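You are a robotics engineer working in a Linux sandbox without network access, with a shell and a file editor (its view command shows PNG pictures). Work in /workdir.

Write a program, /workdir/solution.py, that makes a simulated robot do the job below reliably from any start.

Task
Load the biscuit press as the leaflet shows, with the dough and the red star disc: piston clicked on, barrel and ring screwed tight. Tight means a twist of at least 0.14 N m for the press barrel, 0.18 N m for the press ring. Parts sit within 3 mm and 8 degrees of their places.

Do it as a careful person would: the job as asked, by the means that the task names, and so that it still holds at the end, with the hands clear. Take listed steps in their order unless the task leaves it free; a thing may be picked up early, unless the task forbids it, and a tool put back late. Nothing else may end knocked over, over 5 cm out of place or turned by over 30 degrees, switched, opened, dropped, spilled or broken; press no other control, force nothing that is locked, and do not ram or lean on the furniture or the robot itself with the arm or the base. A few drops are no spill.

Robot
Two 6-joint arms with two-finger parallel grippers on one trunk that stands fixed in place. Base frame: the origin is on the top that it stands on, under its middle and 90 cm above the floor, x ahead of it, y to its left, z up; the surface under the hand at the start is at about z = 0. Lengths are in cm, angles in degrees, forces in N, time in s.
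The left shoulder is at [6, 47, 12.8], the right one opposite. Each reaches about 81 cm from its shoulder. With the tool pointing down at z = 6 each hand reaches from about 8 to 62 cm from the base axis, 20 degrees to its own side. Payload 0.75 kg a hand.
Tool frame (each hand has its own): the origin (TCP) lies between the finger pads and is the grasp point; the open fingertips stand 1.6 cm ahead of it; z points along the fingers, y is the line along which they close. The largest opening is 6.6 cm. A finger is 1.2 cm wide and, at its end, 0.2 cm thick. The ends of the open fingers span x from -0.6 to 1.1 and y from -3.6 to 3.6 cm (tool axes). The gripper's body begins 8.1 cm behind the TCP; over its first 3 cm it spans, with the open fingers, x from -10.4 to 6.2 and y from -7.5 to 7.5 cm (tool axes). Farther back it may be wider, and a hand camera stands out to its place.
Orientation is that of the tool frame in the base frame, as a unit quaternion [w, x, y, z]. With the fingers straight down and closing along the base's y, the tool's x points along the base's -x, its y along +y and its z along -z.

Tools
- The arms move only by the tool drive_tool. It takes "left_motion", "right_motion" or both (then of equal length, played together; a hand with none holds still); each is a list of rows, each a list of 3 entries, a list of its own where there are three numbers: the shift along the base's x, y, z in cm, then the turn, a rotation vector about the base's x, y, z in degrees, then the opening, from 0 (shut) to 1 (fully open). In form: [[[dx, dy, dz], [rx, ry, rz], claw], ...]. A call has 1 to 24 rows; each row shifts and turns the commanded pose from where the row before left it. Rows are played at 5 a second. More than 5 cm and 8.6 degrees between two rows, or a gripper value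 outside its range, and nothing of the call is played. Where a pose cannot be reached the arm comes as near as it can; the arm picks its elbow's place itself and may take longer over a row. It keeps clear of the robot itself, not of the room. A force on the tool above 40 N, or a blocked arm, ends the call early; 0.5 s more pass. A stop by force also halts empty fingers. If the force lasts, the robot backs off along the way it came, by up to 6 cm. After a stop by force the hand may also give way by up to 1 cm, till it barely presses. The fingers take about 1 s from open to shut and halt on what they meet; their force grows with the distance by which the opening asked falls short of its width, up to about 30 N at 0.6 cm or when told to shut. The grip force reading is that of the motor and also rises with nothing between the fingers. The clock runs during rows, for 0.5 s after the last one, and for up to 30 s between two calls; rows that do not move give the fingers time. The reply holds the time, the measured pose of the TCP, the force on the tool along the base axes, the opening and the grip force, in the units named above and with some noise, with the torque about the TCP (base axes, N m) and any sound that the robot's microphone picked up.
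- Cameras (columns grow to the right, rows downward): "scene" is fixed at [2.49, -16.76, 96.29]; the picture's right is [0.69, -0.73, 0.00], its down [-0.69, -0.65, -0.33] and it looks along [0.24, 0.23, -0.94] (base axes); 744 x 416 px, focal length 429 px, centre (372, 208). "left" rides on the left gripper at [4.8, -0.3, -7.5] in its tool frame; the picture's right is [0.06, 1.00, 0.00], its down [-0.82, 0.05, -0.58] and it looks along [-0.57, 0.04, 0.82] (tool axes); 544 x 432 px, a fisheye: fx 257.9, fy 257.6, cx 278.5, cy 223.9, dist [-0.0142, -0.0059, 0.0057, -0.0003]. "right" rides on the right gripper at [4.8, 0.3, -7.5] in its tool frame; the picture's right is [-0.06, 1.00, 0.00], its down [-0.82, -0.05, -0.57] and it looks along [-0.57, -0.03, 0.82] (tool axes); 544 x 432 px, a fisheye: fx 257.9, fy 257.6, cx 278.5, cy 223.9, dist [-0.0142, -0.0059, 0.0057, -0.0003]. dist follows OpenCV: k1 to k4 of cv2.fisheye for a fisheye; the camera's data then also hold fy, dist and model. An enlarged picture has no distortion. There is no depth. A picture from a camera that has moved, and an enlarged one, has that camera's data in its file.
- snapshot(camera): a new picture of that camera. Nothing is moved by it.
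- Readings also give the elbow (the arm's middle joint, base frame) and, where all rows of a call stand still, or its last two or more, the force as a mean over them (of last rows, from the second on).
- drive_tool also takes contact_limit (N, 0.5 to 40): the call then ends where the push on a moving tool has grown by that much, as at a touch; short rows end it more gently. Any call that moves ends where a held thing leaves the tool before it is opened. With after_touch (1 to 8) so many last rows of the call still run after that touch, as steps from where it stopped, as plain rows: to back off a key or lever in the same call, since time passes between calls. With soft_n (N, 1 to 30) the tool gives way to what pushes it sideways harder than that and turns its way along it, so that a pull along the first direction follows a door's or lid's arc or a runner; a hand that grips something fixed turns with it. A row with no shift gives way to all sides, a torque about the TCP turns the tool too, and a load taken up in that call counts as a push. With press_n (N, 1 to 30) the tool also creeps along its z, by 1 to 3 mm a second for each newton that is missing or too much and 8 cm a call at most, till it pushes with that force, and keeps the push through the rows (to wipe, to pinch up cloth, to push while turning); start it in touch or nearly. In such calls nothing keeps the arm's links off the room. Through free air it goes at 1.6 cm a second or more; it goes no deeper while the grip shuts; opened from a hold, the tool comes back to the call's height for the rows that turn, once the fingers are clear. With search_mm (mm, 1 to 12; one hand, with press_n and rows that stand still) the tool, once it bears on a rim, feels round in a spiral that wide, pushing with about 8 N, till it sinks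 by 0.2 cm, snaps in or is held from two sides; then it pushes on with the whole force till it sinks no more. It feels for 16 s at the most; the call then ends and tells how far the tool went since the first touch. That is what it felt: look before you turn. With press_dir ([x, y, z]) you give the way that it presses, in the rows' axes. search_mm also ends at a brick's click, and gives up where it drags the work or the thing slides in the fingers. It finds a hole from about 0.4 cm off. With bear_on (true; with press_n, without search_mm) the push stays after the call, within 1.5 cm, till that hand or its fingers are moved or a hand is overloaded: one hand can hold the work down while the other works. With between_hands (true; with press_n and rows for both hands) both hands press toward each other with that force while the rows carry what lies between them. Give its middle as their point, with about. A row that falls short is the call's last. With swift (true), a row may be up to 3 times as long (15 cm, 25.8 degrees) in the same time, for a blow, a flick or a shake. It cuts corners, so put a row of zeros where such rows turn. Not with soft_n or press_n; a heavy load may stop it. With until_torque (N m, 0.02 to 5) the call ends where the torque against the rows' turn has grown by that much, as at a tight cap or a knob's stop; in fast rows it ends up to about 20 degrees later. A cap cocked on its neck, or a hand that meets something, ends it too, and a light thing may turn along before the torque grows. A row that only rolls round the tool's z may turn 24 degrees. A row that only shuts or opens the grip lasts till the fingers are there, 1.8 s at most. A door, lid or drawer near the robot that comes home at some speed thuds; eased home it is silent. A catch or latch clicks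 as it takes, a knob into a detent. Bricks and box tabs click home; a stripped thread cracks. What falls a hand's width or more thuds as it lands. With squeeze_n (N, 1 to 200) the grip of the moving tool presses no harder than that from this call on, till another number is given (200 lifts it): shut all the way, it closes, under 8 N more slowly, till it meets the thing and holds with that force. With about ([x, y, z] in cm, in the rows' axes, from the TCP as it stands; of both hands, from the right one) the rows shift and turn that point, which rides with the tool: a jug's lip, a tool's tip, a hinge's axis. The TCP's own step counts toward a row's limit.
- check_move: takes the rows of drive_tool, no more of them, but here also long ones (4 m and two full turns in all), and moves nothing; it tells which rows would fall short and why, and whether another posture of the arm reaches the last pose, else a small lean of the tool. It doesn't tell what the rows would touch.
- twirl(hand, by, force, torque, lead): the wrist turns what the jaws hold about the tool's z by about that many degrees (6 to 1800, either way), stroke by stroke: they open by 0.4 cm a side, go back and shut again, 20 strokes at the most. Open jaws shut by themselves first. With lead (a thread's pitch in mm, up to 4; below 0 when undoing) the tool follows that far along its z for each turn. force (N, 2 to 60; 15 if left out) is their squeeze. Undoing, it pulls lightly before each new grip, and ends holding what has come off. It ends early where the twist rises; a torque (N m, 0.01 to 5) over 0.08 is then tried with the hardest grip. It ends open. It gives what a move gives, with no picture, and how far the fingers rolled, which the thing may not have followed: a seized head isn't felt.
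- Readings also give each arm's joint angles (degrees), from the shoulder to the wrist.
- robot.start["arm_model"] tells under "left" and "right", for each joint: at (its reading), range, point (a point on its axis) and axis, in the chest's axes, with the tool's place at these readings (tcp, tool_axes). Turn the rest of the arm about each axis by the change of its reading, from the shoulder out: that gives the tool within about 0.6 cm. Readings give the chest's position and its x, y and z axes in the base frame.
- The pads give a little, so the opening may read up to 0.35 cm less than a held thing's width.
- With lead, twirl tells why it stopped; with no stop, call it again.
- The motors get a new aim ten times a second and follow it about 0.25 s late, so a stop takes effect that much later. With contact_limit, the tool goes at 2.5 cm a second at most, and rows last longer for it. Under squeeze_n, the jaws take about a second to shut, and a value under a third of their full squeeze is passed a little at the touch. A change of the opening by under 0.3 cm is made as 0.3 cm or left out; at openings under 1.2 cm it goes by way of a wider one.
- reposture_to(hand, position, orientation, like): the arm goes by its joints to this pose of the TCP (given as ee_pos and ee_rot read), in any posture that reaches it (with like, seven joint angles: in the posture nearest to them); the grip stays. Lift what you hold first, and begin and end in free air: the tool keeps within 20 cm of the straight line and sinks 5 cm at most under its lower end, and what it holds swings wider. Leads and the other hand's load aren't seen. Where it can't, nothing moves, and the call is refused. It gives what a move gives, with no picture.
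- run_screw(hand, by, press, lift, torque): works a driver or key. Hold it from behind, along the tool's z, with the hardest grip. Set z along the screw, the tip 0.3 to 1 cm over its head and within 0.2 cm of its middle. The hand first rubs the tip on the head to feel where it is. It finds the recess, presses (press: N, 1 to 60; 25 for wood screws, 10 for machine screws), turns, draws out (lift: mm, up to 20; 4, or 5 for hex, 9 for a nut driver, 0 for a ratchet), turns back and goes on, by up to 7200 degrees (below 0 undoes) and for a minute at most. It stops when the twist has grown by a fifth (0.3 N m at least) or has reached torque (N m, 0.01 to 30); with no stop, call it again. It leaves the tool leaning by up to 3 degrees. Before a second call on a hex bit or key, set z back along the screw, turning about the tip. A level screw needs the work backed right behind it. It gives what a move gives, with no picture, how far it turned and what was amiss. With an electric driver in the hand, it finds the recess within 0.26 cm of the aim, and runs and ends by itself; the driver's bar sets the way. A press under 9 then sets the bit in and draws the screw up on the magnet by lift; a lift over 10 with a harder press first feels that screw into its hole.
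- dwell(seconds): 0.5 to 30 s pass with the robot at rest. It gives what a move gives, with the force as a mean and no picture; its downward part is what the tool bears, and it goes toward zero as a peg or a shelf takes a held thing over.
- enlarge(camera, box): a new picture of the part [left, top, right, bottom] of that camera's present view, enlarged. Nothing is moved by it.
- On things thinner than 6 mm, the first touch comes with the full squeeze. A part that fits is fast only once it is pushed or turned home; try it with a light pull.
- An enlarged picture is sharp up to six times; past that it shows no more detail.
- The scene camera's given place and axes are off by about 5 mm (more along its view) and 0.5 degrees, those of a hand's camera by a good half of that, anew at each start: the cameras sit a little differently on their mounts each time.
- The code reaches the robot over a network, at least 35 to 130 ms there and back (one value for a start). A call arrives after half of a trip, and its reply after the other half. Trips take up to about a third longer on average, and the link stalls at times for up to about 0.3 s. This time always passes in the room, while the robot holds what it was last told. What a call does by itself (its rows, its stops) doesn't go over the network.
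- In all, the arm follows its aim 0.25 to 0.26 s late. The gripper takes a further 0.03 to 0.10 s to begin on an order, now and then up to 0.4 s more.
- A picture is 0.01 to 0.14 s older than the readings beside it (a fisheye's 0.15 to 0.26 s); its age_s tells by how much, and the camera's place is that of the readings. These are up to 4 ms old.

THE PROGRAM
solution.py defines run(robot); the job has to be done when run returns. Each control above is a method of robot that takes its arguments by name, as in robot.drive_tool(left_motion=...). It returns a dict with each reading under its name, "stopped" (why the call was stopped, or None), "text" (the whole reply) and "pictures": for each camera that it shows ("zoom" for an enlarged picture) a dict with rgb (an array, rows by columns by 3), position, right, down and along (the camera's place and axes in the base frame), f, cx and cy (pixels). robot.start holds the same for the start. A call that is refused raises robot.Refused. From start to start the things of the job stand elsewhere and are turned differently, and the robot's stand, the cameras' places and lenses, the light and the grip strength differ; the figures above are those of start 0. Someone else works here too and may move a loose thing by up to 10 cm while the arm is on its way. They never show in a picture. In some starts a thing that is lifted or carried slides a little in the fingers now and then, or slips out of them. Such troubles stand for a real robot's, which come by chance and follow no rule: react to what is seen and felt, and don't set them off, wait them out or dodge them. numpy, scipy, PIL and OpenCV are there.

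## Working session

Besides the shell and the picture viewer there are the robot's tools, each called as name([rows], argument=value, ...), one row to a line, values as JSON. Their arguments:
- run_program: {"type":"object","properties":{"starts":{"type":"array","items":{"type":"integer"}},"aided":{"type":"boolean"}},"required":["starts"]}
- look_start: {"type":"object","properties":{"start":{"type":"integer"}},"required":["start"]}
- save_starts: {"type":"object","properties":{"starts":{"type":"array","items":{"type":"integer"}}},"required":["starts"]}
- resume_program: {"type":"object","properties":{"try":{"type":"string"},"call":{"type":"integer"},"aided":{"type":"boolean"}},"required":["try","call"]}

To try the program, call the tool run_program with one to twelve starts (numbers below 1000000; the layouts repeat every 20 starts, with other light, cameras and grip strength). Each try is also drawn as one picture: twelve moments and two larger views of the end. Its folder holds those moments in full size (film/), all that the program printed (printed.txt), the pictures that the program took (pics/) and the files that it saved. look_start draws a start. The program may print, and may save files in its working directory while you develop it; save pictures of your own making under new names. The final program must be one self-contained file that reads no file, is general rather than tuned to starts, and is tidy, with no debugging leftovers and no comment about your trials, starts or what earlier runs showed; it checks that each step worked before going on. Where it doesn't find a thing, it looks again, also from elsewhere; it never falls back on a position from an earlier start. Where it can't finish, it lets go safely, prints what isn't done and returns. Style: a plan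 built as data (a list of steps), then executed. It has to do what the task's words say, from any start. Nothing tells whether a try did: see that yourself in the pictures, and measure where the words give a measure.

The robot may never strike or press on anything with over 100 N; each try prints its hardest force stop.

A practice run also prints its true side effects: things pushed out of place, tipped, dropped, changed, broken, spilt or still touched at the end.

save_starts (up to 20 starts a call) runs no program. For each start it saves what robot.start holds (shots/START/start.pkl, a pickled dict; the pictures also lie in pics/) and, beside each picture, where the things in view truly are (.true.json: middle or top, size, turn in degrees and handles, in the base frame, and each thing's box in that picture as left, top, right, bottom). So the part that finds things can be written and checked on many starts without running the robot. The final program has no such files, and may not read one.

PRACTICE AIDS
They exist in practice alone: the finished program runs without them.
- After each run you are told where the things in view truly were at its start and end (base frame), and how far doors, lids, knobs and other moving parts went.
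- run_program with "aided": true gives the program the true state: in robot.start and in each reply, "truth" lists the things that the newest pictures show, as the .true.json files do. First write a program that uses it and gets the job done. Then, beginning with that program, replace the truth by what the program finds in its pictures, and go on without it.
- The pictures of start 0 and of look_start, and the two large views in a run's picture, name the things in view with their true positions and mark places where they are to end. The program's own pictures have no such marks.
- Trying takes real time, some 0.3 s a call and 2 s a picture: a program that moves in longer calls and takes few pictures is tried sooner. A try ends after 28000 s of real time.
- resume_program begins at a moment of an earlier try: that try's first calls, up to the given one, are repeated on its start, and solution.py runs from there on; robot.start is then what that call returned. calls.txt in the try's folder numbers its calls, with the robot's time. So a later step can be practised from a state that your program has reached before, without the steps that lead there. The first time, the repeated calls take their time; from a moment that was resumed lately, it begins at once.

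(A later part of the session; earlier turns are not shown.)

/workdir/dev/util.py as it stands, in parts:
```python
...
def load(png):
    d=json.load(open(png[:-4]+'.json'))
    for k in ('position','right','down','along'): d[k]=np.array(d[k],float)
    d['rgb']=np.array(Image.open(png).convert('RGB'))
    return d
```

```bash
cd /workdir && for f in exp/e3.py exp/e4.py exp/e5.py exp/e6.py exp/e7.py; do echo "#### $f"; cat $f; done; cat layouts.txt | cut -c1-260; ls runs
```

```text
#### exp/e3.py
def run(robot):
    c=Cell(Counter(robot)); seed(c); L,R=c.left,c.right; E=c.estimates
    for a in(L,R): print(a.calibrate_mount(),E[a.side+' mount'])
    R.move(Pose([22,-28,26],hand_rotation(0)))
    L.move(Pose(E['head']+[0,2,21],hand_rotation(0))); c.observe(L,'head',reach=1.5)
    pick(c,L,'piston',-80,.6)
    p=L.pose(); L.move(Pose([*p.p[:2],18],p.R),hold_over(L,E['head']+[0,0,14],0)); c.observe(L,'head',reach=.7)
    L.descend(hold_over(L,E['head']+[0,0,10.5]),within=.15); c.observe(L,'head',reach=.4); c.in_hand(L)
    g=hold_over(L,E['head']+[0,0,9.0]); L.descend(g,ahead=2.2); say(c,L,'over')
    push(c,L,g,30); c.truth('piston','head'); relieve(c,L,g)
    c.truth('head'); checkpoint(c,'piston'); L.set_opening(6.6); L.held=None; say(c,L,'open'); c.truth('head'); L.move(L.pose().shifted([0,0,6]),speed=1); c.truth('piston','head')
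    HP=SHAPES['head'].under(SHAPES['piston'],7.5)
    E.loosen('head',[.3,.3,0]); c.observe(L,'head',shape=HP)
    pick(c,L,'barrel',0,10.3)
    p=L.pose(); L.move(Pose([*p.p[:2],25],p.R),hold_over(L,E['head']+[0,0,12.5],70)); c.observe(L,'head',shape=HP,reach=.7); c.in_hand(L)
    g=hold_over(L,E['head']+[0,0,9.7]); L.descend(g,ahead=12); say(c,L,'over'); c.truth('barrel','head')
    L.descend(hold_over(L,E['head']+[0,0,6.8]),within=.2,ahead=12); say(c,L,'seated'); c.truth('barrel','head')
    checkpoint(c,'barrel')
    for s in range(3):
        for k in range(6):
            L.drive(roll_rows(L,50,12),press_n=6,until_torque=.3); say(c,L,'turn q6 %.0f'%L.joints()[5])
            if k%2: c.truth('barrel','head')
        p=L.pose(); relieve(c,L,p); L.set_opening(6.6); c.show(L,'open')
        L.play(roll_rows(L,L.joints()[5]-150,20)); c.show(L,'back'); c.truth('barrel','head')
        L.set_opening(0); c.show(L,'closed'); checkpoint(c,'s%d'%s)
    dump(c)
#### exp/e4.py
def run(robot):
    c=restore(robot,'/workdir/runs/012_start3/ck_s2.pkl'); L,R=c.left,c.right; E=c.estimates
    L.set_opening(6.6); L.held=None
    L.move(Pose([18,.9,22],hand_rotation(60)),speed=1)
    HB=SHAPES['head'].under(SHAPES['barrel'],6.0)
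    E.reset('head',np.array([18,.9,0]),[.3,.3,.02]); c.observe(L,'head',shape=HB,rad=8)
    xy=E['head'][:2].copy()
    L.descend(Pose([*xy,17.5],hand_rotation(60))); c.show(L,'at'); L.set_opening(0); c.show(L,'closed'); checkpoint(c,'grip')
    for N in(6,14,22,30):
        for k in range(4): bear(c,L,xy,N); c.show(L,' bear')
        c.truth('head','barrel')
        for k in range(8):
            bear(c,L,xy,N,5); c.show(L,' turn %.1f'%yaw_of(L.pose()))
            if k%4==3: c.truth('head','barrel')
    for k in range(6): bear(c,L,xy,1); c.show(L,' relieve')
    L.set_opening(6.6); L.move(L.pose().shifted([0,0,5]),speed=1); c.truth('head','barrel'); checkpoint(c,'done')
    dump(c)
#### exp/e5.py
def run(robot):
    c=restore(robot,'/workdir/runs/013_start3/ck_done.pkl'); L,R=c.left,c.right; E=c.estimates
    HB=SHAPES['head'].under(SHAPES['barrel'],6.0)
    L.move(L.pose().shifted([0,0,8]),Pose([20,26,24],hand_rotation(0)))
    def over(arm,foot,yaw,lean):
        p=Pose(arm.pose().p,hand_rotation(yaw,lean)); b=p*arm.held[1]; return p.turned(swing(b.axis,UP),b.p).shifted(foot-b.p)
    def lower(arm,goal,force=7):
        for i in range(40):
            p=arm.pose()
            if p.p[2]<goal.p[2]+.1 or arm.bearing()>force: break
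            arm.step(Pose([*goal.p[:2],max(p.p[2]-.3,goal.p[2])],goal.R)); say(c,arm,' lower')
    E.loosen('head',[.3,.3,0])
    R.move(Pose(E['head']+[0,-3,24],hand_rotation(76,20))); c.observe(R,'head',shape=HB,rad=9,reach=1.5)
    pick(c,R,'dough',60,6.8,force=4.5,lean=20); c.truth('dough')
    p=R.pose(); R.move(Pose([*p.p[:2],28],p.R),over(R,E['head']+[0,0,20],76,20)); c.observe(R,'head',shape=HB,rad=9,reach=.5); c.in_hand(R); c.truth('dough')
    R.descend(over(R,E['head']+[0,0,18.4],76,20),ahead=8,within=.12); say(c,R,'over')
    lower(R,over(R,E['head']+[0,0,11.9],76,20)); c.truth('dough','head')
    R.set_opening(6.6); R.held=None; R.move(R.pose().shifted([0,0,4]),speed=1); c.truth('dough','head')
    c.observe(R,'head',shape=HB,rad=9,reach=.5); checkpoint(c,'dough')
    R.move(R.pose().shifted([0,-12,0]))
    pick(c,R,'disc',76,.45,lean=20); c.truth('disc')
    p=R.pose(); R.move(Pose([*p.p[:2],24],p.R),over(R,E['head']+[0,0,21],76,20)); c.observe(R,'head',shape=HB,rad=9,reach=.5); c.in_hand(R)
    R.descend(over(R,E['head']+[0,0,18.3],76,20),ahead=2); say(c,R,'over'); checkpoint(c,'discover')
    lower(R,over(R,E['head']+[0,0,17.0],76,20)); c.truth('star','head')
    R.set_opening(6.6); R.held=None; R.move(R.pose().shifted([0,0,4]),speed=1); c.truth('star','head')
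    c.observe(R,'head',shape=HB.under(SHAPES['disc'],17.4),rad=9,reach=.5); checkpoint(c,'disc')
    R.move(Pose([22,-28,26],hand_rotation(0)))
    pick(c,L,'ring',-76,.7,lean=20); c.truth('ring')
    HD=HB.under(SHAPES['disc'],17.4)
    p=L.pose(); L.move(Pose([*p.p[:2],25],p.R),over(L,E['head']+[0,0,21.5],-76,20)); c.observe(L,'head',shape=HD,rad=9,reach=.5); c.in_hand(L)
    L.descend(over(L,E['head']+[0,0,18.7],-76,20),ahead=2); say(c,L,'over'); checkpoint(c,'ringover')
    lower(L,over(L,E['head']+[0,0,16.5],-76,20)); c.truth('ring','head')
    L.set_opening(6.6); L.held=None; L.move(L.pose().shifted([0,0,4]),speed=1); c.truth('ring','head','star')
    c.observe(L,'head',shape=HD.under(SHAPES['ring'],17.6),rad=9,reach=.5); checkpoint(c,'ring')
    dump(c)
#### exp/e6.py
def run(robot):
    c=restore(robot,'/workdir/runs/014_start3/ck_ring.pkl'); L,R=c.left,c.right; E=c.estimates
    HB=SHAPES['head'].under(SHAPES['barrel'],6.0); HD=HB.under(SHAPES['disc'],17.4)
    xy=E['head'][:2].copy()
    L.move(Pose([*xy,23],hand_rotation(75)),speed=1)
    z=17.7
    for s in range(4):
        L.descend(Pose([*xy,z+1.8+.4+1.59],hand_rotation(75)),within=.15)
        camera,tool=L.photograph(np.r_[xy,z+1.2],4.2)
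        fit=find_shape(camera,SHAPES['ring'],Pose([*xy,z]),.5,[.5,.5,.5,2,2,1],c.blockers(L,tool())); c.trace('ring',camera,SHAPES['ring'],fit,c.blockers(L,tool()))
        xy=fit.pose.p[:2]; z=fit.pose.p[2]
        L.descend(Pose([*xy,z+.45+1.59],hand_rotation(75))); c.show(L,'at'); L.set_opening(0); c.show(L,'closed'); checkpoint(c,'grip%d'%s)
        tight=False
        for k in range(8):
            r=bear(c,L,xy,7,38,until_torque=.1); c.show(L,' turn %.1f'%yaw_of(L.pose()))
            if r['stopped'] or L.reading('torque')[2]>.15: tight=True; break
        c.truth('head','ring','barrel')
        if tight: break
        for k in range(3): bear(c,L,xy,0)
        L.set_opening(6.6); z=L.pose().p[2]-1.59-.45
        p=L.pose(); L.move(p.shifted([0,0,2]),Pose([*xy,z+4.5],hand_rotation(75)),speed=1)
    checkpoint(c,'near')
    for N in(10,16,22,28):
        for k in range(2): bear(c,L,xy,N); c.show(L,' bear')
        for k in range(8):
            bear(c,L,xy,N,4); c.show(L,' turn %.1f'%yaw_of(L.pose()))
            if k%4==3: c.truth('head','barrel','ring')
        if L.pose().p[2]<18: break
    for k in range(6): bear(c,L,xy,1)
    L.set_opening(6.6); L.move(L.pose().shifted([0,0,5]),speed=1); c.truth('head','barrel','ring')
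    dump(c)
#### exp/e7.py
def run(robot):
    c=Cell(robot); L,R=c.left,c.right; out=[]
    for a in(L,R): a.calibrate_mount()
    for k,(x,y,yaw) in enumerate([(25,17,0),(31,24,0)]):
        for a,s in((L,1),(R,-1)): a.move(Pose([x,s*y,29],hand_rotation(yaw)),speed=3)
        for a in(L,R):
            r=robot.snapshot(camera=a.side); p=r['pictures'][a.side]
            read=Camera(p).pose*a.mount.inverse(); cam=a.corrected(read,a.chain(a.joints()))*a.true_mount()
            out.append((a.side,p,(cam.p,cam.R),(a.pose().p,a.pose().R)))
    g=[]
    for a in(L,R): a.set_opening(0); a.set_opening(0); g.append(a.reading('grip_force'))
    print('GRIP',g)
    pickle.dump((out,robot.start['truth']),open('survey.pkl','wb'))
--- 0 [34.3, 7.98, 23.23] [29.83, -18.9, 25.99] [  2.49 -16.76  96.29] 429.3 [0.01, 0.01, 12.8]
    bar disc [36.0, -27.8, 1.9] [5.0, 5.0, 1.0] -90.0 0 [1.4, 2.4]
    biscuit press head [22.4, -5.9, 4.4] [9.1, 9.2, 8.7] -99.0 0 [0.0, 8.7]
    biscuit press leaflet [59.2, 11.5, 13.3] [42.0, 19.3, 26.5] -88.0 0 [0.0, 26.5]
    dough roll [32.5, -17.3, 4.3] [4.0, 4.0, 7.8] -34.0 0 [0.4, 8.2]
    flower disc [26.0, -27.8, 1.9] [5.0, 5.0, 1.0] -90.0 0 [1.4, 2.4]
    press barrel [36.1, 19.9, 6.4] [5.0, 5.0, 12.0] -89.0 0 [0.4, 12.4]
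    press disc tray [31.0, -23.0, 0.7] [19.0, 20.0, 1.4] -90.0 0 [0.0, 1.4]
    press parts tray [31.1, 19.8, 0.6] [19.0, 20.0, 1.2] -89.0 0 [0.0, 1.2]
    press piston [24.5, 14.5, 1.3] [4.2, 4.2, 1.8] 100.0 0 [0.4, 2.2]
    press ring [27.5, 23.1, 1.3] [5.8, 5.8, 1.8] -107.0 0 [0.4, 2.2]
    star disc [26.0, -18.2, 1.9] [5.0, 5.0, 1.0] -90.0 0 [1.4, 2.4]
--- 1 [32.72, 13.14, 23.31] [32.95, -12.47, 23.28] [-9.03 18.03 95.37] 571.5 [-0.02, 0.02, 12.81]
    bar disc [26.0, -27.8, 1.9] [5.0, 5.0, 1.0] -90.0 0 [1.4, 2.4]
    biscuit press head [13.9, -2.2, 4.4] [9.1, 9.2, 8.7] -75.0 0 [0.0, 8.7]
    biscuit press leaflet [50.1, 8.5, 13.3] [42.0, 19.3, 26.5] -92.0 0 [0.0, 26.5]
    chopping board [55.0, -37.0, 0.7] [38.0, 25.0, 1.3] 90.0 0 [0.0, 1.3]
    dough roll [22.3, -18.2, 4.3] [4.0, 4.0, 7.8] 18.0 0 [0.4, 8.2]
    flower disc [16.0, -27.8, 1.9] [5.0, 5.0, 1.0] -90.0 0 [1.4, 2.4]
    press barrel [28.1, 21.6, 6.4] [5.0, 5.0, 12.0] -102.0 0 [0.4, 12.4]
    press disc tray [21.0, -23.0, 0.7] [19.0, 20.0, 1.4] -90.0 0 [0.0, 1.4]
    press parts tray [23.2, 22.6, 0.6] [19.0, 20.0, 1.2] -102.0 0 [0.0, 1.2]
    press piston [20.2, 16.2, 1.3] [4.2, 4.2, 1.8] 17.0 0 [0.4, 2.2]
    press ring [17.7, 25.0, 1.3] [5.8, 5.8, 1.8] -170.0 0 [0.4, 2.2]
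    star disc [16.0, -18.2, 1.9] [5.0, 5.0, 1.0] -90.0 0 [1.4, 2.4]
--- 2 [28.62, 3.22, 26.05] [34.52, -23.46, 23.39] [-12.06   8.43  93.9 ] 571.5 [-0.01, 0.0, 12.8]
    bar disc [26.0, -32.8, 1.9] [5.0, 5.0, 1.0] -90.0 0 [1.4, 2.4]
    biscuit press head [18.0, -5.0, 4.4] [9.1, 9.2, 8.7] 51.0 0 [0.0, 8.7]
    biscuit press leaflet [50.3, 5.8, 13.3] [42.0, 19.3, 26.5] -80.0 0 [0.0, 26.5]
    chopping board [55.0, -42.0, 0.7] [38.0, 25.0, 1.3] 90.0 0 [0.0, 1.3]
    dough roll [24.3, -25.7, 4.3] [4.0, 4.0, 7.8] -4.0 0 [0.4, 8.2]
    flower disc [16.0, -32.8, 1.9] [5.0, 5.0, 1.0] -90.0 0 [1.4, 2.4]
    press barrel [27.3, 17.2, 6.4] [5.0, 5.0, 12.0] -70.0 0 [0.4, 12.4]
    press disc tray [21.0, -28.0, 0.7] [19.0, 20.0, 1.4] -90.0 0 [0.0, 1.4]
    press parts tray [22.6, 15.5, 0.6] [19.0, 20.0, 1.2] -70.0 0 [0.0, 1.2]
    press piston [20.2, 11.9, 1.3] [4.2, 4.2, 1.8] 11.0 0 [0.4, 2.2]
    press ring [16.4, 18.1, 1.3] [5.8, 5.8, 1.8] -70.0 0 [0.4, 2.2]
    star disc [16.0, -23.2, 1.9] [5.0, 5.0, 1.0] -90.0 0 [1.4, 2.4]
--- 3 [34.1, 24.17, 27.22] [28.12, -6.59, 27.91] [  6.4  -18.74  94.66] 440.4 [-0.0, 0.0, 12.8]
    bar disc [31.0, -22.8, 1.9] [5.0, 5.0, 1.0] -90.0 0 [1.4, 2.4]
    biscuit press head [18.4, 0.6, 4.4] [9.1, 9.2, 8.7] 19.0 0 [0.0, 8.7]
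    biscuit press leaflet [60.3, 11.2, 13.3] [42.0, 19.3, 26.5] -89.0 0 [0.0, 26.5]
    dough roll [29.5, -13.9, 4.3] [4.0, 4.0, 7.8] -43.0 0 [0.4, 8.2]
    flower disc [21.0, -22.8, 1.9] [5.0, 5.0, 1.0] -90.0 0 [1.4, 2.4]
    press barrel [30.8, 24.8, 6.4] [5.0, 5.0, 12.0] -82.0 0 [0.4, 12.4]
    press disc tray [26.0, -18.0, 0.7] [19.0, 20.0, 1.4] -90.0 0 [0.0, 1.4]
    press parts tray [25.9, 24.1, 0.6] [19.0, 20.0, 1.2] -82.0 0 [0.0, 1.2]
    press piston [25.0, 18.0, 1.3] [4.2, 4.2, 1.8] 3.0 0 [0.4, 2.2]
    press ring [18.6, 29.4, 1.3] [5.8, 5.8, 1.8] -65.0 0 [0.4, 2.2]
    star disc [21.0, -13.2, 1.9] [5.0, 5.0, 1.0] -90.0 0 [1.4, 2.4]
--- 4 [32.57, 13.64, 27.21] [35.53, -21.86, 23.4] [-35.4  -84.77  74.41] 571.5 [-0.0, 0.01, 12.78]
    bar disc [26.0, -27.8, 1.9] [5.0, 5.0, 1.0] -90.0 0 [1.4, 2.4]
    biscuit press head [22.7, -3.4, 4.4] [9.1, 9.2, 8.7] -21.0 0 [0.0, 8.7]
    biscuit press leaflet [45.1, 11.0, 13.3] [42.0, 19.3, 26.5] -93.0 0 [0.0, 26.5]
    chopping board [55.0, -37.0, 0.7] [38.0, 25.0, 1.3] 90.0 0 [0.0, 1.3]
    dough roll [23.9, -17.6, 4.3] [4.0, 4.0, 7.8] 177.0 0 [0.4, 8.2]
    flower disc [16.0, -27.8, 1.9] [5.0, 5.0, 1.0] -90.0 0 [1.4, 2.4]
    press barrel [25.6, 19.2, 6.4] [5.0, 5.0, 12.0] -99.0 0 [0.4, 12.4]
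    press disc tray [21.0, -23.0, 0.7] [19.0, 20.0, 1.4] -90.0 0 [0.0, 1.4]
    press parts tray [20.7, 20.0, 0.6] [19.0, 20.0, 1.2] -99.0 0 [0.0, 1.2]
    press piston [12.6, 16.3, 1.3] [4.2, 4.2, 1.8] -125.0 0 [0.4, 2.2]
    press ring [18.8, 26.4, 1.3] [5.8, 5.8, 1.8] 0.0 0 [0.4, 2.2]
    star disc [16.0, -18.2, 1.9] [5.0, 5.0, 1.0] -90.0 0 [1.4, 2.4]
--- 5 [30.81, 17.3, 28.4] [34.57, -7.1, 23.25] [ 4.27 12.97 98.98] 524.2 [-0.01, -0.01, 12.79]
    bar disc [31.0, -22.8, 1.9] [5.0, 5.0, 1.0] -90.0 0 [1.4, 2.4]
    biscuit press head [18.0, 0.9, 4.4] [9.1, 9.2, 8.7] 111.0 0 [0.0, 8.7]
    biscuit press leaflet [57.3, 11.7, 13.3] [42.0, 19.3, 26.5] -91.0 0 [0.0, 26.5]
    chopping board [60.0, -32.0, 0.7] [38.0, 25.0, 1.3] 90.0 0 [0.0, 1.3]
    dough roll [27.9, -14.6, 4.3] [4.0, 4.0, 7.8] -112.0 0 [0.4, 8.2]
    flower disc [21.0, -22.8, 1.9] [5.0, 5.0, 1.0] -90.0 0 [1.4, 2.4]
    press barrel [31.8, 26.2, 6.4] [5.0, 5.0, 12.0] -86.0 0 [0.4, 12.4]
    press disc tray [26.0, -18.0, 0.7] [19.0, 20.0, 1.4] -90.0 0 [0.0, 1.4]
    press parts tray [26.8, 25.9, 0.6] [19.0, 20.0, 1.2] -86.0 0 [0.0, 1.2]
    press piston [20.4, 18.4, 1.3] [4.2, 4.2, 1.8] -34.0 0 [0.4, 2.2]
    press ring [21.5, 30.0, 1.3] [5.8, 5.8, 1.8] -86.0 0 [0.4, 2.2]
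    star disc [21.0, -13.2, 1.9] [5.0, 5.0, 1.0] -90.0 0 [1.4, 2.4]
--- 6 [33.87, 9.77, 23.3] [30.24, -18.18, 25.81] [-22.51 -59.87  64.35] 571.5 [-0.01, 0.0, 12.8]
    bar disc [28.7, -33.6, 1.9] [5.0, 5.0, 1.0] -103.0 0 [1.4, 2.4]
    biscuit press head [19.7, -4.3, 4.4] [9.1, 9.2, 8.7] 17.0 0 [0.0, 8.7]
    biscuit press leaflet [53.7, 8.6, 13.3] [42.0, 19.3, 26.5] -91.0 0 [0.0, 26.5]
    dough roll [31.4, -27.6, 4.3] [4.0, 4.0, 7.8] -89.0 0 [0.4, 8.2]
    flower disc [19.0, -31.4, 1.9] [5.0, 5.0, 1.0] -103.0 0 [1.4, 2.4]
    press barrel [31.0, 14.0, 6.4] [5.0, 5.0, 12.0] -90.0 0 [0.4, 12.4]
    press disc tray [24.9, -27.8, 0.7] [19.0, 20.0, 1.4] -103.0 0 [0.0, 1.4]
    press parts tray [26.0, 14.0, 0.6] [19.0, 20.0, 1.2] -90.0 0 [0.0, 1.2]
    press piston [20.6, 12.3, 1.3] [4.2, 4.2, 1.8] -17.0 0 [0.4, 2.2]
    press ring [22.0, 20.3, 1.3] [5.8, 5.8, 1.8] 143.0 0 [0.4, 2.2]
    star disc [21.1, -22.1, 1.9] [5.0, 5.0, 1.0] -103.0 0 [1.4, 2.4]
--- 7 [34.74, 23.19, 23.37] [33.6, -10.57, 25.39] [ 3.05 -6.45 94.95] 408.7 [-0.01, 0.01, 12.79]
    bar disc [29.9, -23.6, 1.9] [5.0, 5.0, 1.0] -97.0 0 [1.4, 2.4]
    biscuit press head [23.2, 2.7, 4.4] [9.1, 9.2, 8.7] 46.0 0 [0.0, 8.7]
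    biscuit press leaflet [51.9, 14.5, 13.3] [42.0, 19.3, 26.5] -85.0 0 [0.0, 26.5]
    chopping board [60.0, -32.0, 0.7] [38.0, 25.0, 1.3] 90.0 0 [0.0, 1.3]
    dough roll [27.9, -13.0, 4.3] [4.0, 4.0, 7.8] 121.0 0 [0.4, 8.2]
    flower disc [20.0, -22.4, 1.9] [5.0, 5.0, 1.0] -97.0 0 [1.4, 2.4]
    press barrel [32.5, 25.7, 6.4] [5.0, 5.0, 12.0] -87.0 0 [0.4, 12.4]
    press disc tray [25.5, -18.2, 0.7] [19.0, 20.0, 1.4] -97.0 0 [0.0, 1.4]
    press parts tray [27.5, 25.4, 0.6] [19.0, 20.0, 1.2] -87.0 0 [0.0, 1.2]
    press piston [25.9, 19.5, 1.3] [4.2, 4.2, 1.8] -10.0 0 [0.4, 2.2]
    press ring [22.3, 29.7, 1.3] [5.8, 5.8, 1.8] -87.0 0 [0.4, 2.2]
    star disc [21.1, -12.9, 1.9] [5.0, 5.0, 1.0] -97.0 0 [1.4, 2.4]
--- 8 [34.9, 5.22, 23.22] [42.08, -31.47, 23.37] [-14.63 -12.47 132.03] 571.5 [0.01, 0.0, 12.8]
    bar disc [36.0, -32.8, 1.9] [5.0, 5.0, 1.0] -90.0 0 [1.4, 2.4]
    biscuit press head [24.2, -9.9, 4.4] [9.1, 9.2, 8.7] 41.0 0 [0.0, 8.7]
    biscuit press leaflet [65.9, 4.2, 13.3] [42.0, 19.3, 26.5] -99.0 0 [0.0, 26.5]
    chopping board [65.0, -42.0, 0.7] [38.0, 25.0, 1.3] 90.0 0 [0.0, 1.3]
    dough roll [36.0, -23.2, 4.3] [4.0, 4.0, 7.8] -90.0 0 [0.4, 8.2]
    flower disc [26.0, -32.8, 1.9] [5.0, 5.0, 1.0] -90.0 0 [1.4, 2.4]
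    press barrel [38.8, 14.8, 6.4] [5.0, 5.0, 12.0] -96.0 0 [0.4, 12.4]
    press disc tray [31.0, -28.0, 0.7] [19.0, 20.0, 1.4] -90.0 0 [0.0, 1.4]
    press parts tray [33.8, 15.3, 0.6] [19.0, 20.0, 1.2] -96.0 0 [0.0, 1.2]
    press piston [33.9, 8.2, 1.3] [4.2, 4.2, 1.8] 35.0 0 [0.4, 2.2]
    press ring [29.3, 20.3, 1.3] [5.8, 5.8, 1.8] -96.0 0 [0.4, 2.2]
    star disc [26.0, -23.2, 1.9] [5.0, 5.0, 1.0] -90.0 0 [1.4, 2.4]
--- 9 [35.71, 21.62, 23.36] [34.29, -8.46, 23.25] [-2.69  2.35 98.55] 545.3 [0.0, 0.01, 12.78]
    bar disc [32.3, -22.1, 1.9] [5.0, 5.0, 1.0] -81.0 0 [1.4, 2.4]
    biscuit press head [27.3, 1.3, 4.4] [9.1, 9.2, 8.7] 129.0 0 [0.0, 8.7]
    biscuit press leaflet [51.3, 16.3, 13.3] [42.0, 19.3, 26.5] -95.0 0 [0.0, 26.5]
    chopping board [60.0, -32.0, 0.7] [38.0, 25.0, 1.3] 90.0 0 [0.0, 1.3]
    dough roll [29.7, -15.2, 4.3] [4.0, 4.0, 7.8] -167.0 0 [0.4, 8.2]
    flower disc [22.4, -23.7, 1.9] [5.0, 5.0, 1.0] -81.0 0 [1.4, 2.4]
    press barrel [31.0, 24.0, 6.4] [5.0, 5.0, 12.0] -90.0 0 [0.4, 12.4]
    press disc tray [26.5, -18.2, 0.7] [19.0, 20.0, 1.4] -81.0 0 [0.0, 1.4]
    press parts tray [26.0, 24.0, 0.6] [19.0, 20.0, 1.2] -90.0 0 [0.0, 1.2]
    press piston [21.0, 19.5, 1.3] [4.2, 4.2, 1.8] -90.0 0 [0.4, 2.2]
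    press ring [21.0, 28.5, 1.3] [5.8, 5.8, 1.8] -90.0 0 [0.4, 2.2]
    star disc [20.8, -14.2, 1.9] [5.0, 5.0, 1.0] -81.0 0 [1.4, 2.4]
--- 10 [30.67, 17.48, 23.34] [32.21, -14.28, 23.38] [  4.61  -8.13 101.65] 399.2 [0.02, 0.01, 12.8]
    bar disc [30.3, -28.2, 1.9] [5.0, 5.0, 1.0] -93.0 0 [1.4, 2.4]
    biscuit press head [19.0, -1.2, 4.4] [9.1, 9.2, 8.7] -34.0 0 [0.0, 8.7]
    biscuit press leaflet [58.8, 13.2, 13.3] [42.0, 19.3, 26.5] -91.0 0 [0.0, 26.5]
    chopping board [60.0, -37.0, 0.7] [38.0, 25.0, 1.3] 90.0 0 [0.0, 1.3]
    dough roll [30.8, -18.6, 4.3] [4.0, 4.0, 7.8] -93.0 0 [0.4, 8.2]
    flower disc [20.3, -27.7, 1.9] [5.0, 5.0, 1.0] -93.0 0 [1.4, 2.4]
    press barrel [35.0, 23.3, 6.4] [5.0, 5.0, 12.0] -75.0 0 [0.4, 12.4]
    press disc tray [25.6, -23.1, 0.7] [19.0, 20.0, 1.4] -93.0 0 [0.0, 1.4]
    press parts tray [30.2, 22.0, 0.6] [19.0, 20.0, 1.2] -75.0 0 [0.0, 1.2]
    press piston [26.6, 16.3, 1.3] [4.2, 4.2, 1.8] -75.0 0 [0.4, 2.2]
    press ring [24.6, 23.4, 1.3] [5.8, 5.8, 1.8] 155.0 0 [0.4, 2.2]
    star disc [20.8, -18.1, 1.9] [5.0, 5.0, 1.0] -93.0 0 [1.4, 2.4]
--- 11 [33.88, 9.86, 23.3] [32.84, -12.86, 23.36] [-4.41 -6.32 97.28] 442.2 [0.01, -0.0, 12.79]
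    bar disc [20.4, -28.1, 1.9] [5.0, 5.0, 1.0] -98.0 0 [1.4, 2.4]
    biscuit press head [15.6, -3.0, 4.4] [9.1, 9.2, 8.7] -173.0 0 [0.0, 8.7]
    biscuit press leaflet [43.6, 8.6, 13.3] [42.0, 19.3, 26.5] -78.0 0 [0.0, 26.5]
    chopping board [50.0, -37.0, 0.7] [38.0, 25.0, 1.3] 90.0 0 [0.0, 1.3]
    dough roll [18.4, -17.1, 4.3] [4.0, 4.0, 7.8] -43.0 0 [0.4, 8.2]
    flower disc [10.5, -26.7, 1.9] [5.0, 5.0, 1.0] -98.0 0 [1.4, 2.4]
    press barrel [21.0, 19.0, 6.4] [5.0, 5.0, 12.0] -90.0 0 [0.4, 12.4]
    press disc tray [16.1, -22.7, 0.7] [19.0, 20.0, 1.4] -98.0 0 [0.0, 1.4]
    press parts tray [16.0, 19.0, 0.6] [19.0, 20.0, 1.2] -90.0 0 [0.0, 1.2]
    press piston [10.3, 15.1, 1.3] [4.2, 4.2, 1.8] 89.0 0 [0.4, 2.2]
    press ring [11.0, 23.5, 1.3] [5.8, 5.8, 1.8] -90.0 0 [0.4, 2.2]
    star disc [11.8, -17.2, 1.9] [5.0, 5.0, 1.0] -98.0 0 [1.4, 2.4]
--- 12 [34.63, 6.88, 23.24] [29.81, -29.31, 31.63] [-11.75  34.54  85.53] 478.0 [-0.0, -0.0, 12.8]
    bar disc [27.0, -33.5, 1.9] [5.0, 5.0, 1.0] -99.0 0 [1.4, 2.4]
    biscuit press head [21.1, -8.2, 4.4] [9.1, 9.2, 8.7] 153.0 0 [0.0, 8.7]
    biscuit press leaflet [53.8, 3.7, 13.3] [42.0, 19.3, 26.5] -95.0 0 [0.0, 26.5]
    chopping board [55.0, -42.0, 0.7] [38.0, 25.0, 1.3] 90.0 0 [0.0, 1.3]
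    dough roll [27.0, -23.4, 4.3] [4.0, 4.0, 7.8] 49.0 0 [0.4, 8.2]
    flower disc [17.1, -31.9, 1.9] [5.0, 5.0, 1.0] -99.0 0 [1.4, 2.4]
    press barrel [26.0, 14.0, 6.4] [5.0, 5.0, 12.0] -90.0 0 [0.4, 12.4]
    press disc tray [22.8, -28.0, 0.7] [19.0, 20.0, 1.4] -99.0 0 [0.0, 1.4]
    press parts tray [21.0, 14.0, 0.6] [19.0, 20.0, 1.2] -90.0 0 [0.0, 1.2]
    press piston [19.7, 11.7, 1.3] [4.2, 4.2, 1.8] -8.0 0 [0.4, 2.2]
    press ring [17.8, 20.2, 1.3] [5.8, 5.8, 1.8] 136.0 0 [0.4, 2.2]
    star disc [18.6, -22.5, 1.9] [5.0, 5.0, 1.0] -99.0 0 [1.4, 2.4]
--- 13 [32.86, 12.82, 23.31] [31.6, -15.73, 28.66] [ 3.97 20.87 99.36] 544.2 [-0.0, -0.0, 12.82]
    bar disc [26.1, -28.8, 1.9] [5.0, 5.0, 1.0] -100.0 0 [1.4, 2.4]
    biscuit press head [20.1, -0.6, 4.4] [9.1, 9.2, 8.7] 168.0 0 [0.0, 8.7]
    biscuit press leaflet [54.7, 10.1, 13.3] [42.0, 19.3, 26.5] -97.0 0 [0.0, 26.5]
    chopping board [55.0, -37.0, 0.7] [38.0, 25.0, 1.3] 90.0 0 [0.0, 1.3]
    dough roll [25.9, -19.1, 4.3] [4.0, 4.0, 7.8] -154.0 0 [0.4, 8.2]
    flower disc [16.3, -27.1, 1.9] [5.0, 5.0, 1.0] -100.0 0 [1.4, 2.4]
    press barrel [29.7, 21.0, 6.4] [5.0, 5.0, 12.0] -79.0 0 [0.4, 12.4]
    press disc tray [22.0, -23.2, 0.7] [19.0, 20.0, 1.4] -100.0 0 [0.0, 1.4]
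    press parts tray [24.8, 20.1, 0.6] [19.0, 20.0, 1.2] -79.0 0 [0.0, 1.2]
    press piston [24.5, 12.9, 1.3] [4.2, 4.2, 1.8] 161.0 0 [0.4, 2.2]
    press ring [19.0, 23.5, 1.3] [5.8, 5.8, 1.8] -79.0 0 [0.4, 2.2]
    star disc [17.9, -17.6, 1.9] [5.0, 5.0, 1.0] -100.0 0 [1.4, 2.4]
--- 14 [30.55, 17.76, 25.86] [27.95, -7.13, 27.5] [-19.95 -51.23  63.27] 540.6 [0.01, 0.0, 12.79]
    bar disc [24.0, -29.1, 1.9] [5.0, 5.0, 1.0] -106.0 0 [1.4, 2.4]
    biscuit press head [18.5, 0.5, 4.4] [9.1, 9.2, 8.7] -45.0 0 [0.0, 8.7]
    biscuit press leaflet [48.8, 7.7, 13.3] [42.0, 19.3, 26.5] -97.0 0 [0.0, 26.5]
    dough roll [23.3, -18.3, 4.3] [4.0, 4.0, 7.8] 171.0 0 [0.4, 8.2]
    flower disc [14.4, -26.3, 1.9] [5.0, 5.0, 1.0] -106.0 0 [1.4, 2.4]
    press barrel [27.5, 22.8, 6.4] [5.0, 5.0, 12.0] -85.0 0 [0.4, 12.4]
    press disc tray [20.6, -23.1, 0.7] [19.0, 20.0, 1.4] -106.0 0 [0.0, 1.4]
    press parts tray [22.6, 22.4, 0.6] [19.0, 20.0, 1.2] -85.0 0 [0.0, 1.2]
    press piston [18.0, 17.4, 1.3] [4.2, 4.2, 1.8] -85.0 0 [0.4, 2.2]
    press ring [19.3, 25.5, 1.3] [5.8, 5.8, 1.8] -9.0 0 [0.4, 2.2]
    star disc [17.1, -17.1, 1.9] [5.0, 5.0, 1.0] -106.0 0 [1.4, 2.4]
--- 15 [28.7, 2.76, 25.69] [33.09, -25.44, 23.45] [ 12.2  -80.04  34.67] 571.5 [-0.01, 0.01, 12.78]
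    bar disc [36.0, -32.8, 1.9] [5.0, 5.0, 1.0] -90.0 0 [1.4, 2.4]
    biscuit press head [30.5, -8.6, 4.4] [9.1, 9.2, 8.7] 70.0 0 [0.0, 8.7]
    biscuit press leaflet [59.5, 1.3, 13.3] [42.0, 19.3, 26.5] -81.0 0 [0.0, 26.5]
    chopping board [65.0, -42.0, 0.7] [38.0, 25.0, 1.3] 90.0 0 [0.0, 1.3]
    dough roll [36.0, -23.2, 4.3] [4.0, 4.0, 7.8] -90.0 0 [0.4, 8.2]
    flower disc [26.0, -32.8, 1.9] [5.0, 5.0, 1.0] -90.0 0 [1.4, 2.4]
    press barrel [38.2, 14.1, 6.4] [5.0, 5.0, 12.0] -91.0 0 [0.4, 12.4]
    press disc tray [31.0, -28.0, 0.7] [19.0, 20.0, 1.4] -90.0 0 [0.0, 1.4]
    press parts tray [33.2, 14.2, 0.6] [19.0, 20.0, 1.2] -91.0 0 [0.0, 1.2]
    press piston [29.3, 10.4, 1.3] [4.2, 4.2, 1.8] -109.0 0 [0.4, 2.2]
    press ring [28.3, 18.8, 1.3] [5.8, 5.8, 1.8] -91.0 0 [0.4, 2.2]
    star disc [26.0, -23.2, 1.9] [5.0, 5.0, 1.0] -90.0 0 [1.4, 2.4]
--- 16 [28.19, 6.05, 27.12] [34.74, -23.14, 23.41] [-19.91   4.88 126.57] 571.5 [-0.01, 0.01, 12.79]
    bar disc [31.7, -32.9, 1.9] [5.0, 5.0, 1.0] -89.0 0 [1.4, 2.4]
    biscuit press head [28.0, -6.8, 4.4] [9.1, 9.2, 8.7] -140.0 0 [0.0, 8.7]
    biscuit press leaflet [62.6, 1.6, 13.3] [42.0, 19.3, 26.5] -89.0 0 [0.0, 26.5]
    chopping board [60.0, -42.0, 0.7] [38.0, 25.0, 1.3] 90.0 0 [0.0, 1.3]
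    dough roll [31.6, -23.4, 4.3] [4.0, 4.0, 7.8] -89.0 0 [0.4, 8.2]
    flower disc [21.7, -33.1, 1.9] [5.0, 5.0, 1.0] -89.0 0 [1.4, 2.4]
    press barrel [34.8, 14.7, 6.4] [5.0, 5.0, 12.0] -92.0 0 [0.4, 12.4]
    press disc tray [26.7, -28.2, 0.7] [19.0, 20.0, 1.4] -89.0 0 [0.0, 1.4]
    press parts tray [29.8, 14.9, 0.6] [19.0, 20.0, 1.2] -92.0 0 [0.0, 1.2]
    press piston [24.2, 9.1, 1.3] [4.2, 4.2, 1.8] -72.0 0 [0.4, 2.2]
    press ring [25.0, 19.6, 1.3] [5.8, 5.8, 1.8] -92.0 0 [0.4, 2.2]
    star disc [21.6, -23.5, 1.9] [5.0, 5.0, 1.0] -89.0 0 [1.4, 2.4]
--- 17 [31.95, 14.91, 23.33] [33.04, -12.28, 23.3] [  9.16  -0.47 100.69] 444.1 [-0.0, -0.02, 12.81]
    bar disc [35.7, -27.9, 1.9] [5.0, 5.0, 1.0] -90.0 0 [1.4, 2.4]
    biscuit press head [22.7, 0.1, 4.4] [9.1, 9.2, 8.7] -128.0 0 [0.0, 8.7]
    biscuit press leaflet [63.5, 7.7, 13.3] [42.0, 19.3, 26.5] -94.0 0 [0.0, 26.5]
    dough roll [35.5, -20.1, 4.3] [4.0, 4.0, 7.8] 7.0 0 [0.4, 8.2]
    flower disc [25.7, -27.8, 1.9] [5.0, 5.0, 1.0] -90.0 0 [1.4, 2.4]
    press barrel [36.0, 19.3, 6.4] [5.0, 5.0, 12.0] -87.0 0 [0.4, 12.4]
    press disc tray [30.8, -23.0, 0.7] [19.0, 20.0, 1.4] -90.0 0 [0.0, 1.4]
    press parts tray [31.0, 19.0, 0.6] [19.0, 20.0, 1.2] -87.0 0 [0.0, 1.2]
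    press piston [28.6, 13.7, 1.3] [4.2, 4.2, 1.8] 62.0 0 [0.4, 2.2]
    press ring [24.0, 24.4, 1.3] [5.8, 5.8, 1.8] 108.0 0 [0.4, 2.2]
    star disc [25.8, -18.2, 1.9] [5.0, 5.0, 1.0] -90.0 0 [1.4, 2.4]
--- 18 [34.31, 7.89, 23.22] [39.17, -27.79, 23.34] [-12.56  25.7  126.6 ] 571.5 [-0.01, 0.01, 12.8]
    bar disc [30.0, -33.4, 1.9] [5.0, 5.0, 1.0] -94.0 0 [1.4, 2.4]
    biscuit press head [25.6, -4.8, 4.4] [9.1, 9.2, 8.7] 137.0 0 [0.0, 8.7]
    biscuit press leaflet [62.2, 1.4, 13.3] [42.0, 19.3, 26.5] -89.0 0 [0.0, 26.5]
    chopping board [60.0, -42.0, 0.7] [38.0, 25.0, 1.3] 90.0 0 [0.0, 1.3]
    dough roll [28.2, -24.0, 4.3] [4.0, 4.0, 7.8] -20.0 0 [0.4, 8.2]
    flower disc [20.0, -32.6, 1.9] [5.0, 5.0, 1.0] -94.0 0 [1.4, 2.4]
    press barrel [34.1, 18.2, 6.4] [5.0, 5.0, 12.0] -71.0 0 [0.4, 12.4]
    press disc tray [25.4, -28.2, 0.7] [19.0, 20.0, 1.4] -94.0 0 [0.0, 1.4]
    press parts tray [29.4, 16.6, 0.6] [19.0, 20.0, 1.2] -71.0 0 [0.0, 1.2]
    press piston [26.2, 10.7, 1.3] [4.2, 4.2, 1.8] -71.0 0 [0.4, 2.2]
    press ring [22.8, 17.5, 1.3] [5.8, 5.8, 1.8] 60.0 0 [0.4, 2.2]
    star disc [20.7, -23.1, 1.9] [5.0, 5.0, 1.0] -94.0 0 [1.4, 2.4]
--- 19 [27.87, 31.22, 33.77] [28.68, -3.31, 26.51] [ 0.11 17.68 98.12] 571.5 [0.01, 0.02, 12.8]
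    bar disc [30.7, -17.9, 1.9] [5.0, 5.0, 1.0] -93.0 0 [1.4, 2.4]
    biscuit press head [24.6, 8.3, 4.4] [9.1, 9.2, 8.7] -124.0 0 [0.0, 8.7]
    biscuit press leaflet [57.4, 18.1, 13.3] [42.0, 19.3, 26.5] -76.0 0 [0.0, 26.5]
    dough roll [31.2, -8.3, 4.3] [4.0, 4.0, 7.8] -93.0 0 [0.4, 8.2]
    flower disc [20.7, -17.4, 1.9] [5.0, 5.0, 1.0] -93.0 0 [1.4, 2.4]
    press barrel [33.5, 30.1, 6.4] [5.0, 5.0, 12.0] -88.0 0 [0.4, 12.4]
    press disc tray [26.0, -12.8, 0.7] [19.0, 20.0, 1.4] -93.0 0 [0.0, 1.4]
    press parts tray [28.5, 30.0, 0.6] [19.0, 20.0, 1.2] -88.0 0 [0.0, 1.2]
    press piston [23.6, 25.3, 1.3] [4.2, 4.2, 1.8] -88.0 0 [0.4, 2.2]
    press ring [23.3, 34.3, 1.3] [5.8, 5.8, 1.8] -88.0 0 [0.4, 2.2]
    star disc [21.2, -7.8, 1.9] [5.0, 5.0, 1.0] -93.0 0 [1.4, 2.4]
002_start15
003_start15
004_start15
005_start0
006_start0
006_start10
006_start17
006_start8
007_start15
008_start15
009_start3
010_start3
011_start3
012_start3
013_start3
014_start3
015_start3
016_start20
016_start21
016_start22
016_start23
016_start24
016_start25
016_start26
016_start27
016_start28
016_start29
```

View /workdir/start0/pics/000_scene.png

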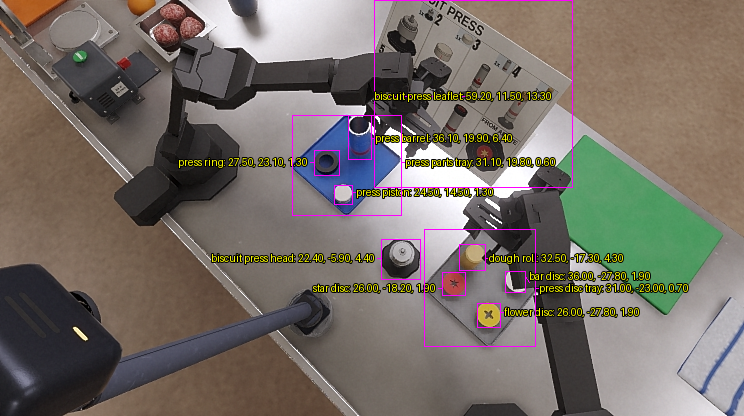

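```bash
cd /workdir && cat mont.py && cat > dev/sv0.py <<'EOF'
import pickle,sys,cv2,numpy as np
rows=[]
for s in sys.argv[1:]:
    out,truth=pickle.load(open(f'/workdir/runs/016_start{s}/survey.pkl','rb'))
    rows.append(np.hstack([o[1]['rgb'] for o in out]))
cv2.imwrite('/tmp/m.png',cv2.resize(np.vstack(rows),None,fx=.8,fy=.8,interpolation=cv2.INTER_AREA)[...,::-1])
EOF
python3 dev/sv0.py 20 22 24 25
```

```text
import sys
from PIL import Image, ImageDraw
def mont(files,out,cols=2,scale=1.0):
    ims=[Image.open(f).convert('RGB') for f in files]
    ims=[i.resize((int(i.width*scale),int(i.height*scale)),Image.LANCZOS) if scale!=1 else i for i in ims]
    w=max(i.width for i in ims);h=max(i.height for i in ims)
    W=Image.new('RGB',(w*min(cols,len(ims)),h*((len(ims)+cols-1)//cols)))
    d=ImageDraw.Draw(W)
    for k,i in enumerate(ims):
        W.paste(i,((k%cols)*w,(k//cols)*h)); d.text(((k%cols)*w+3,(k//cols)*h+3),files[k][-28:],fill=(0,255,0))
    W.save(out)
if __name__=='__main__':
    mont(sys.argv[4:],sys.argv[1],int(sys.argv[2]),float(sys.argv[3]))
```

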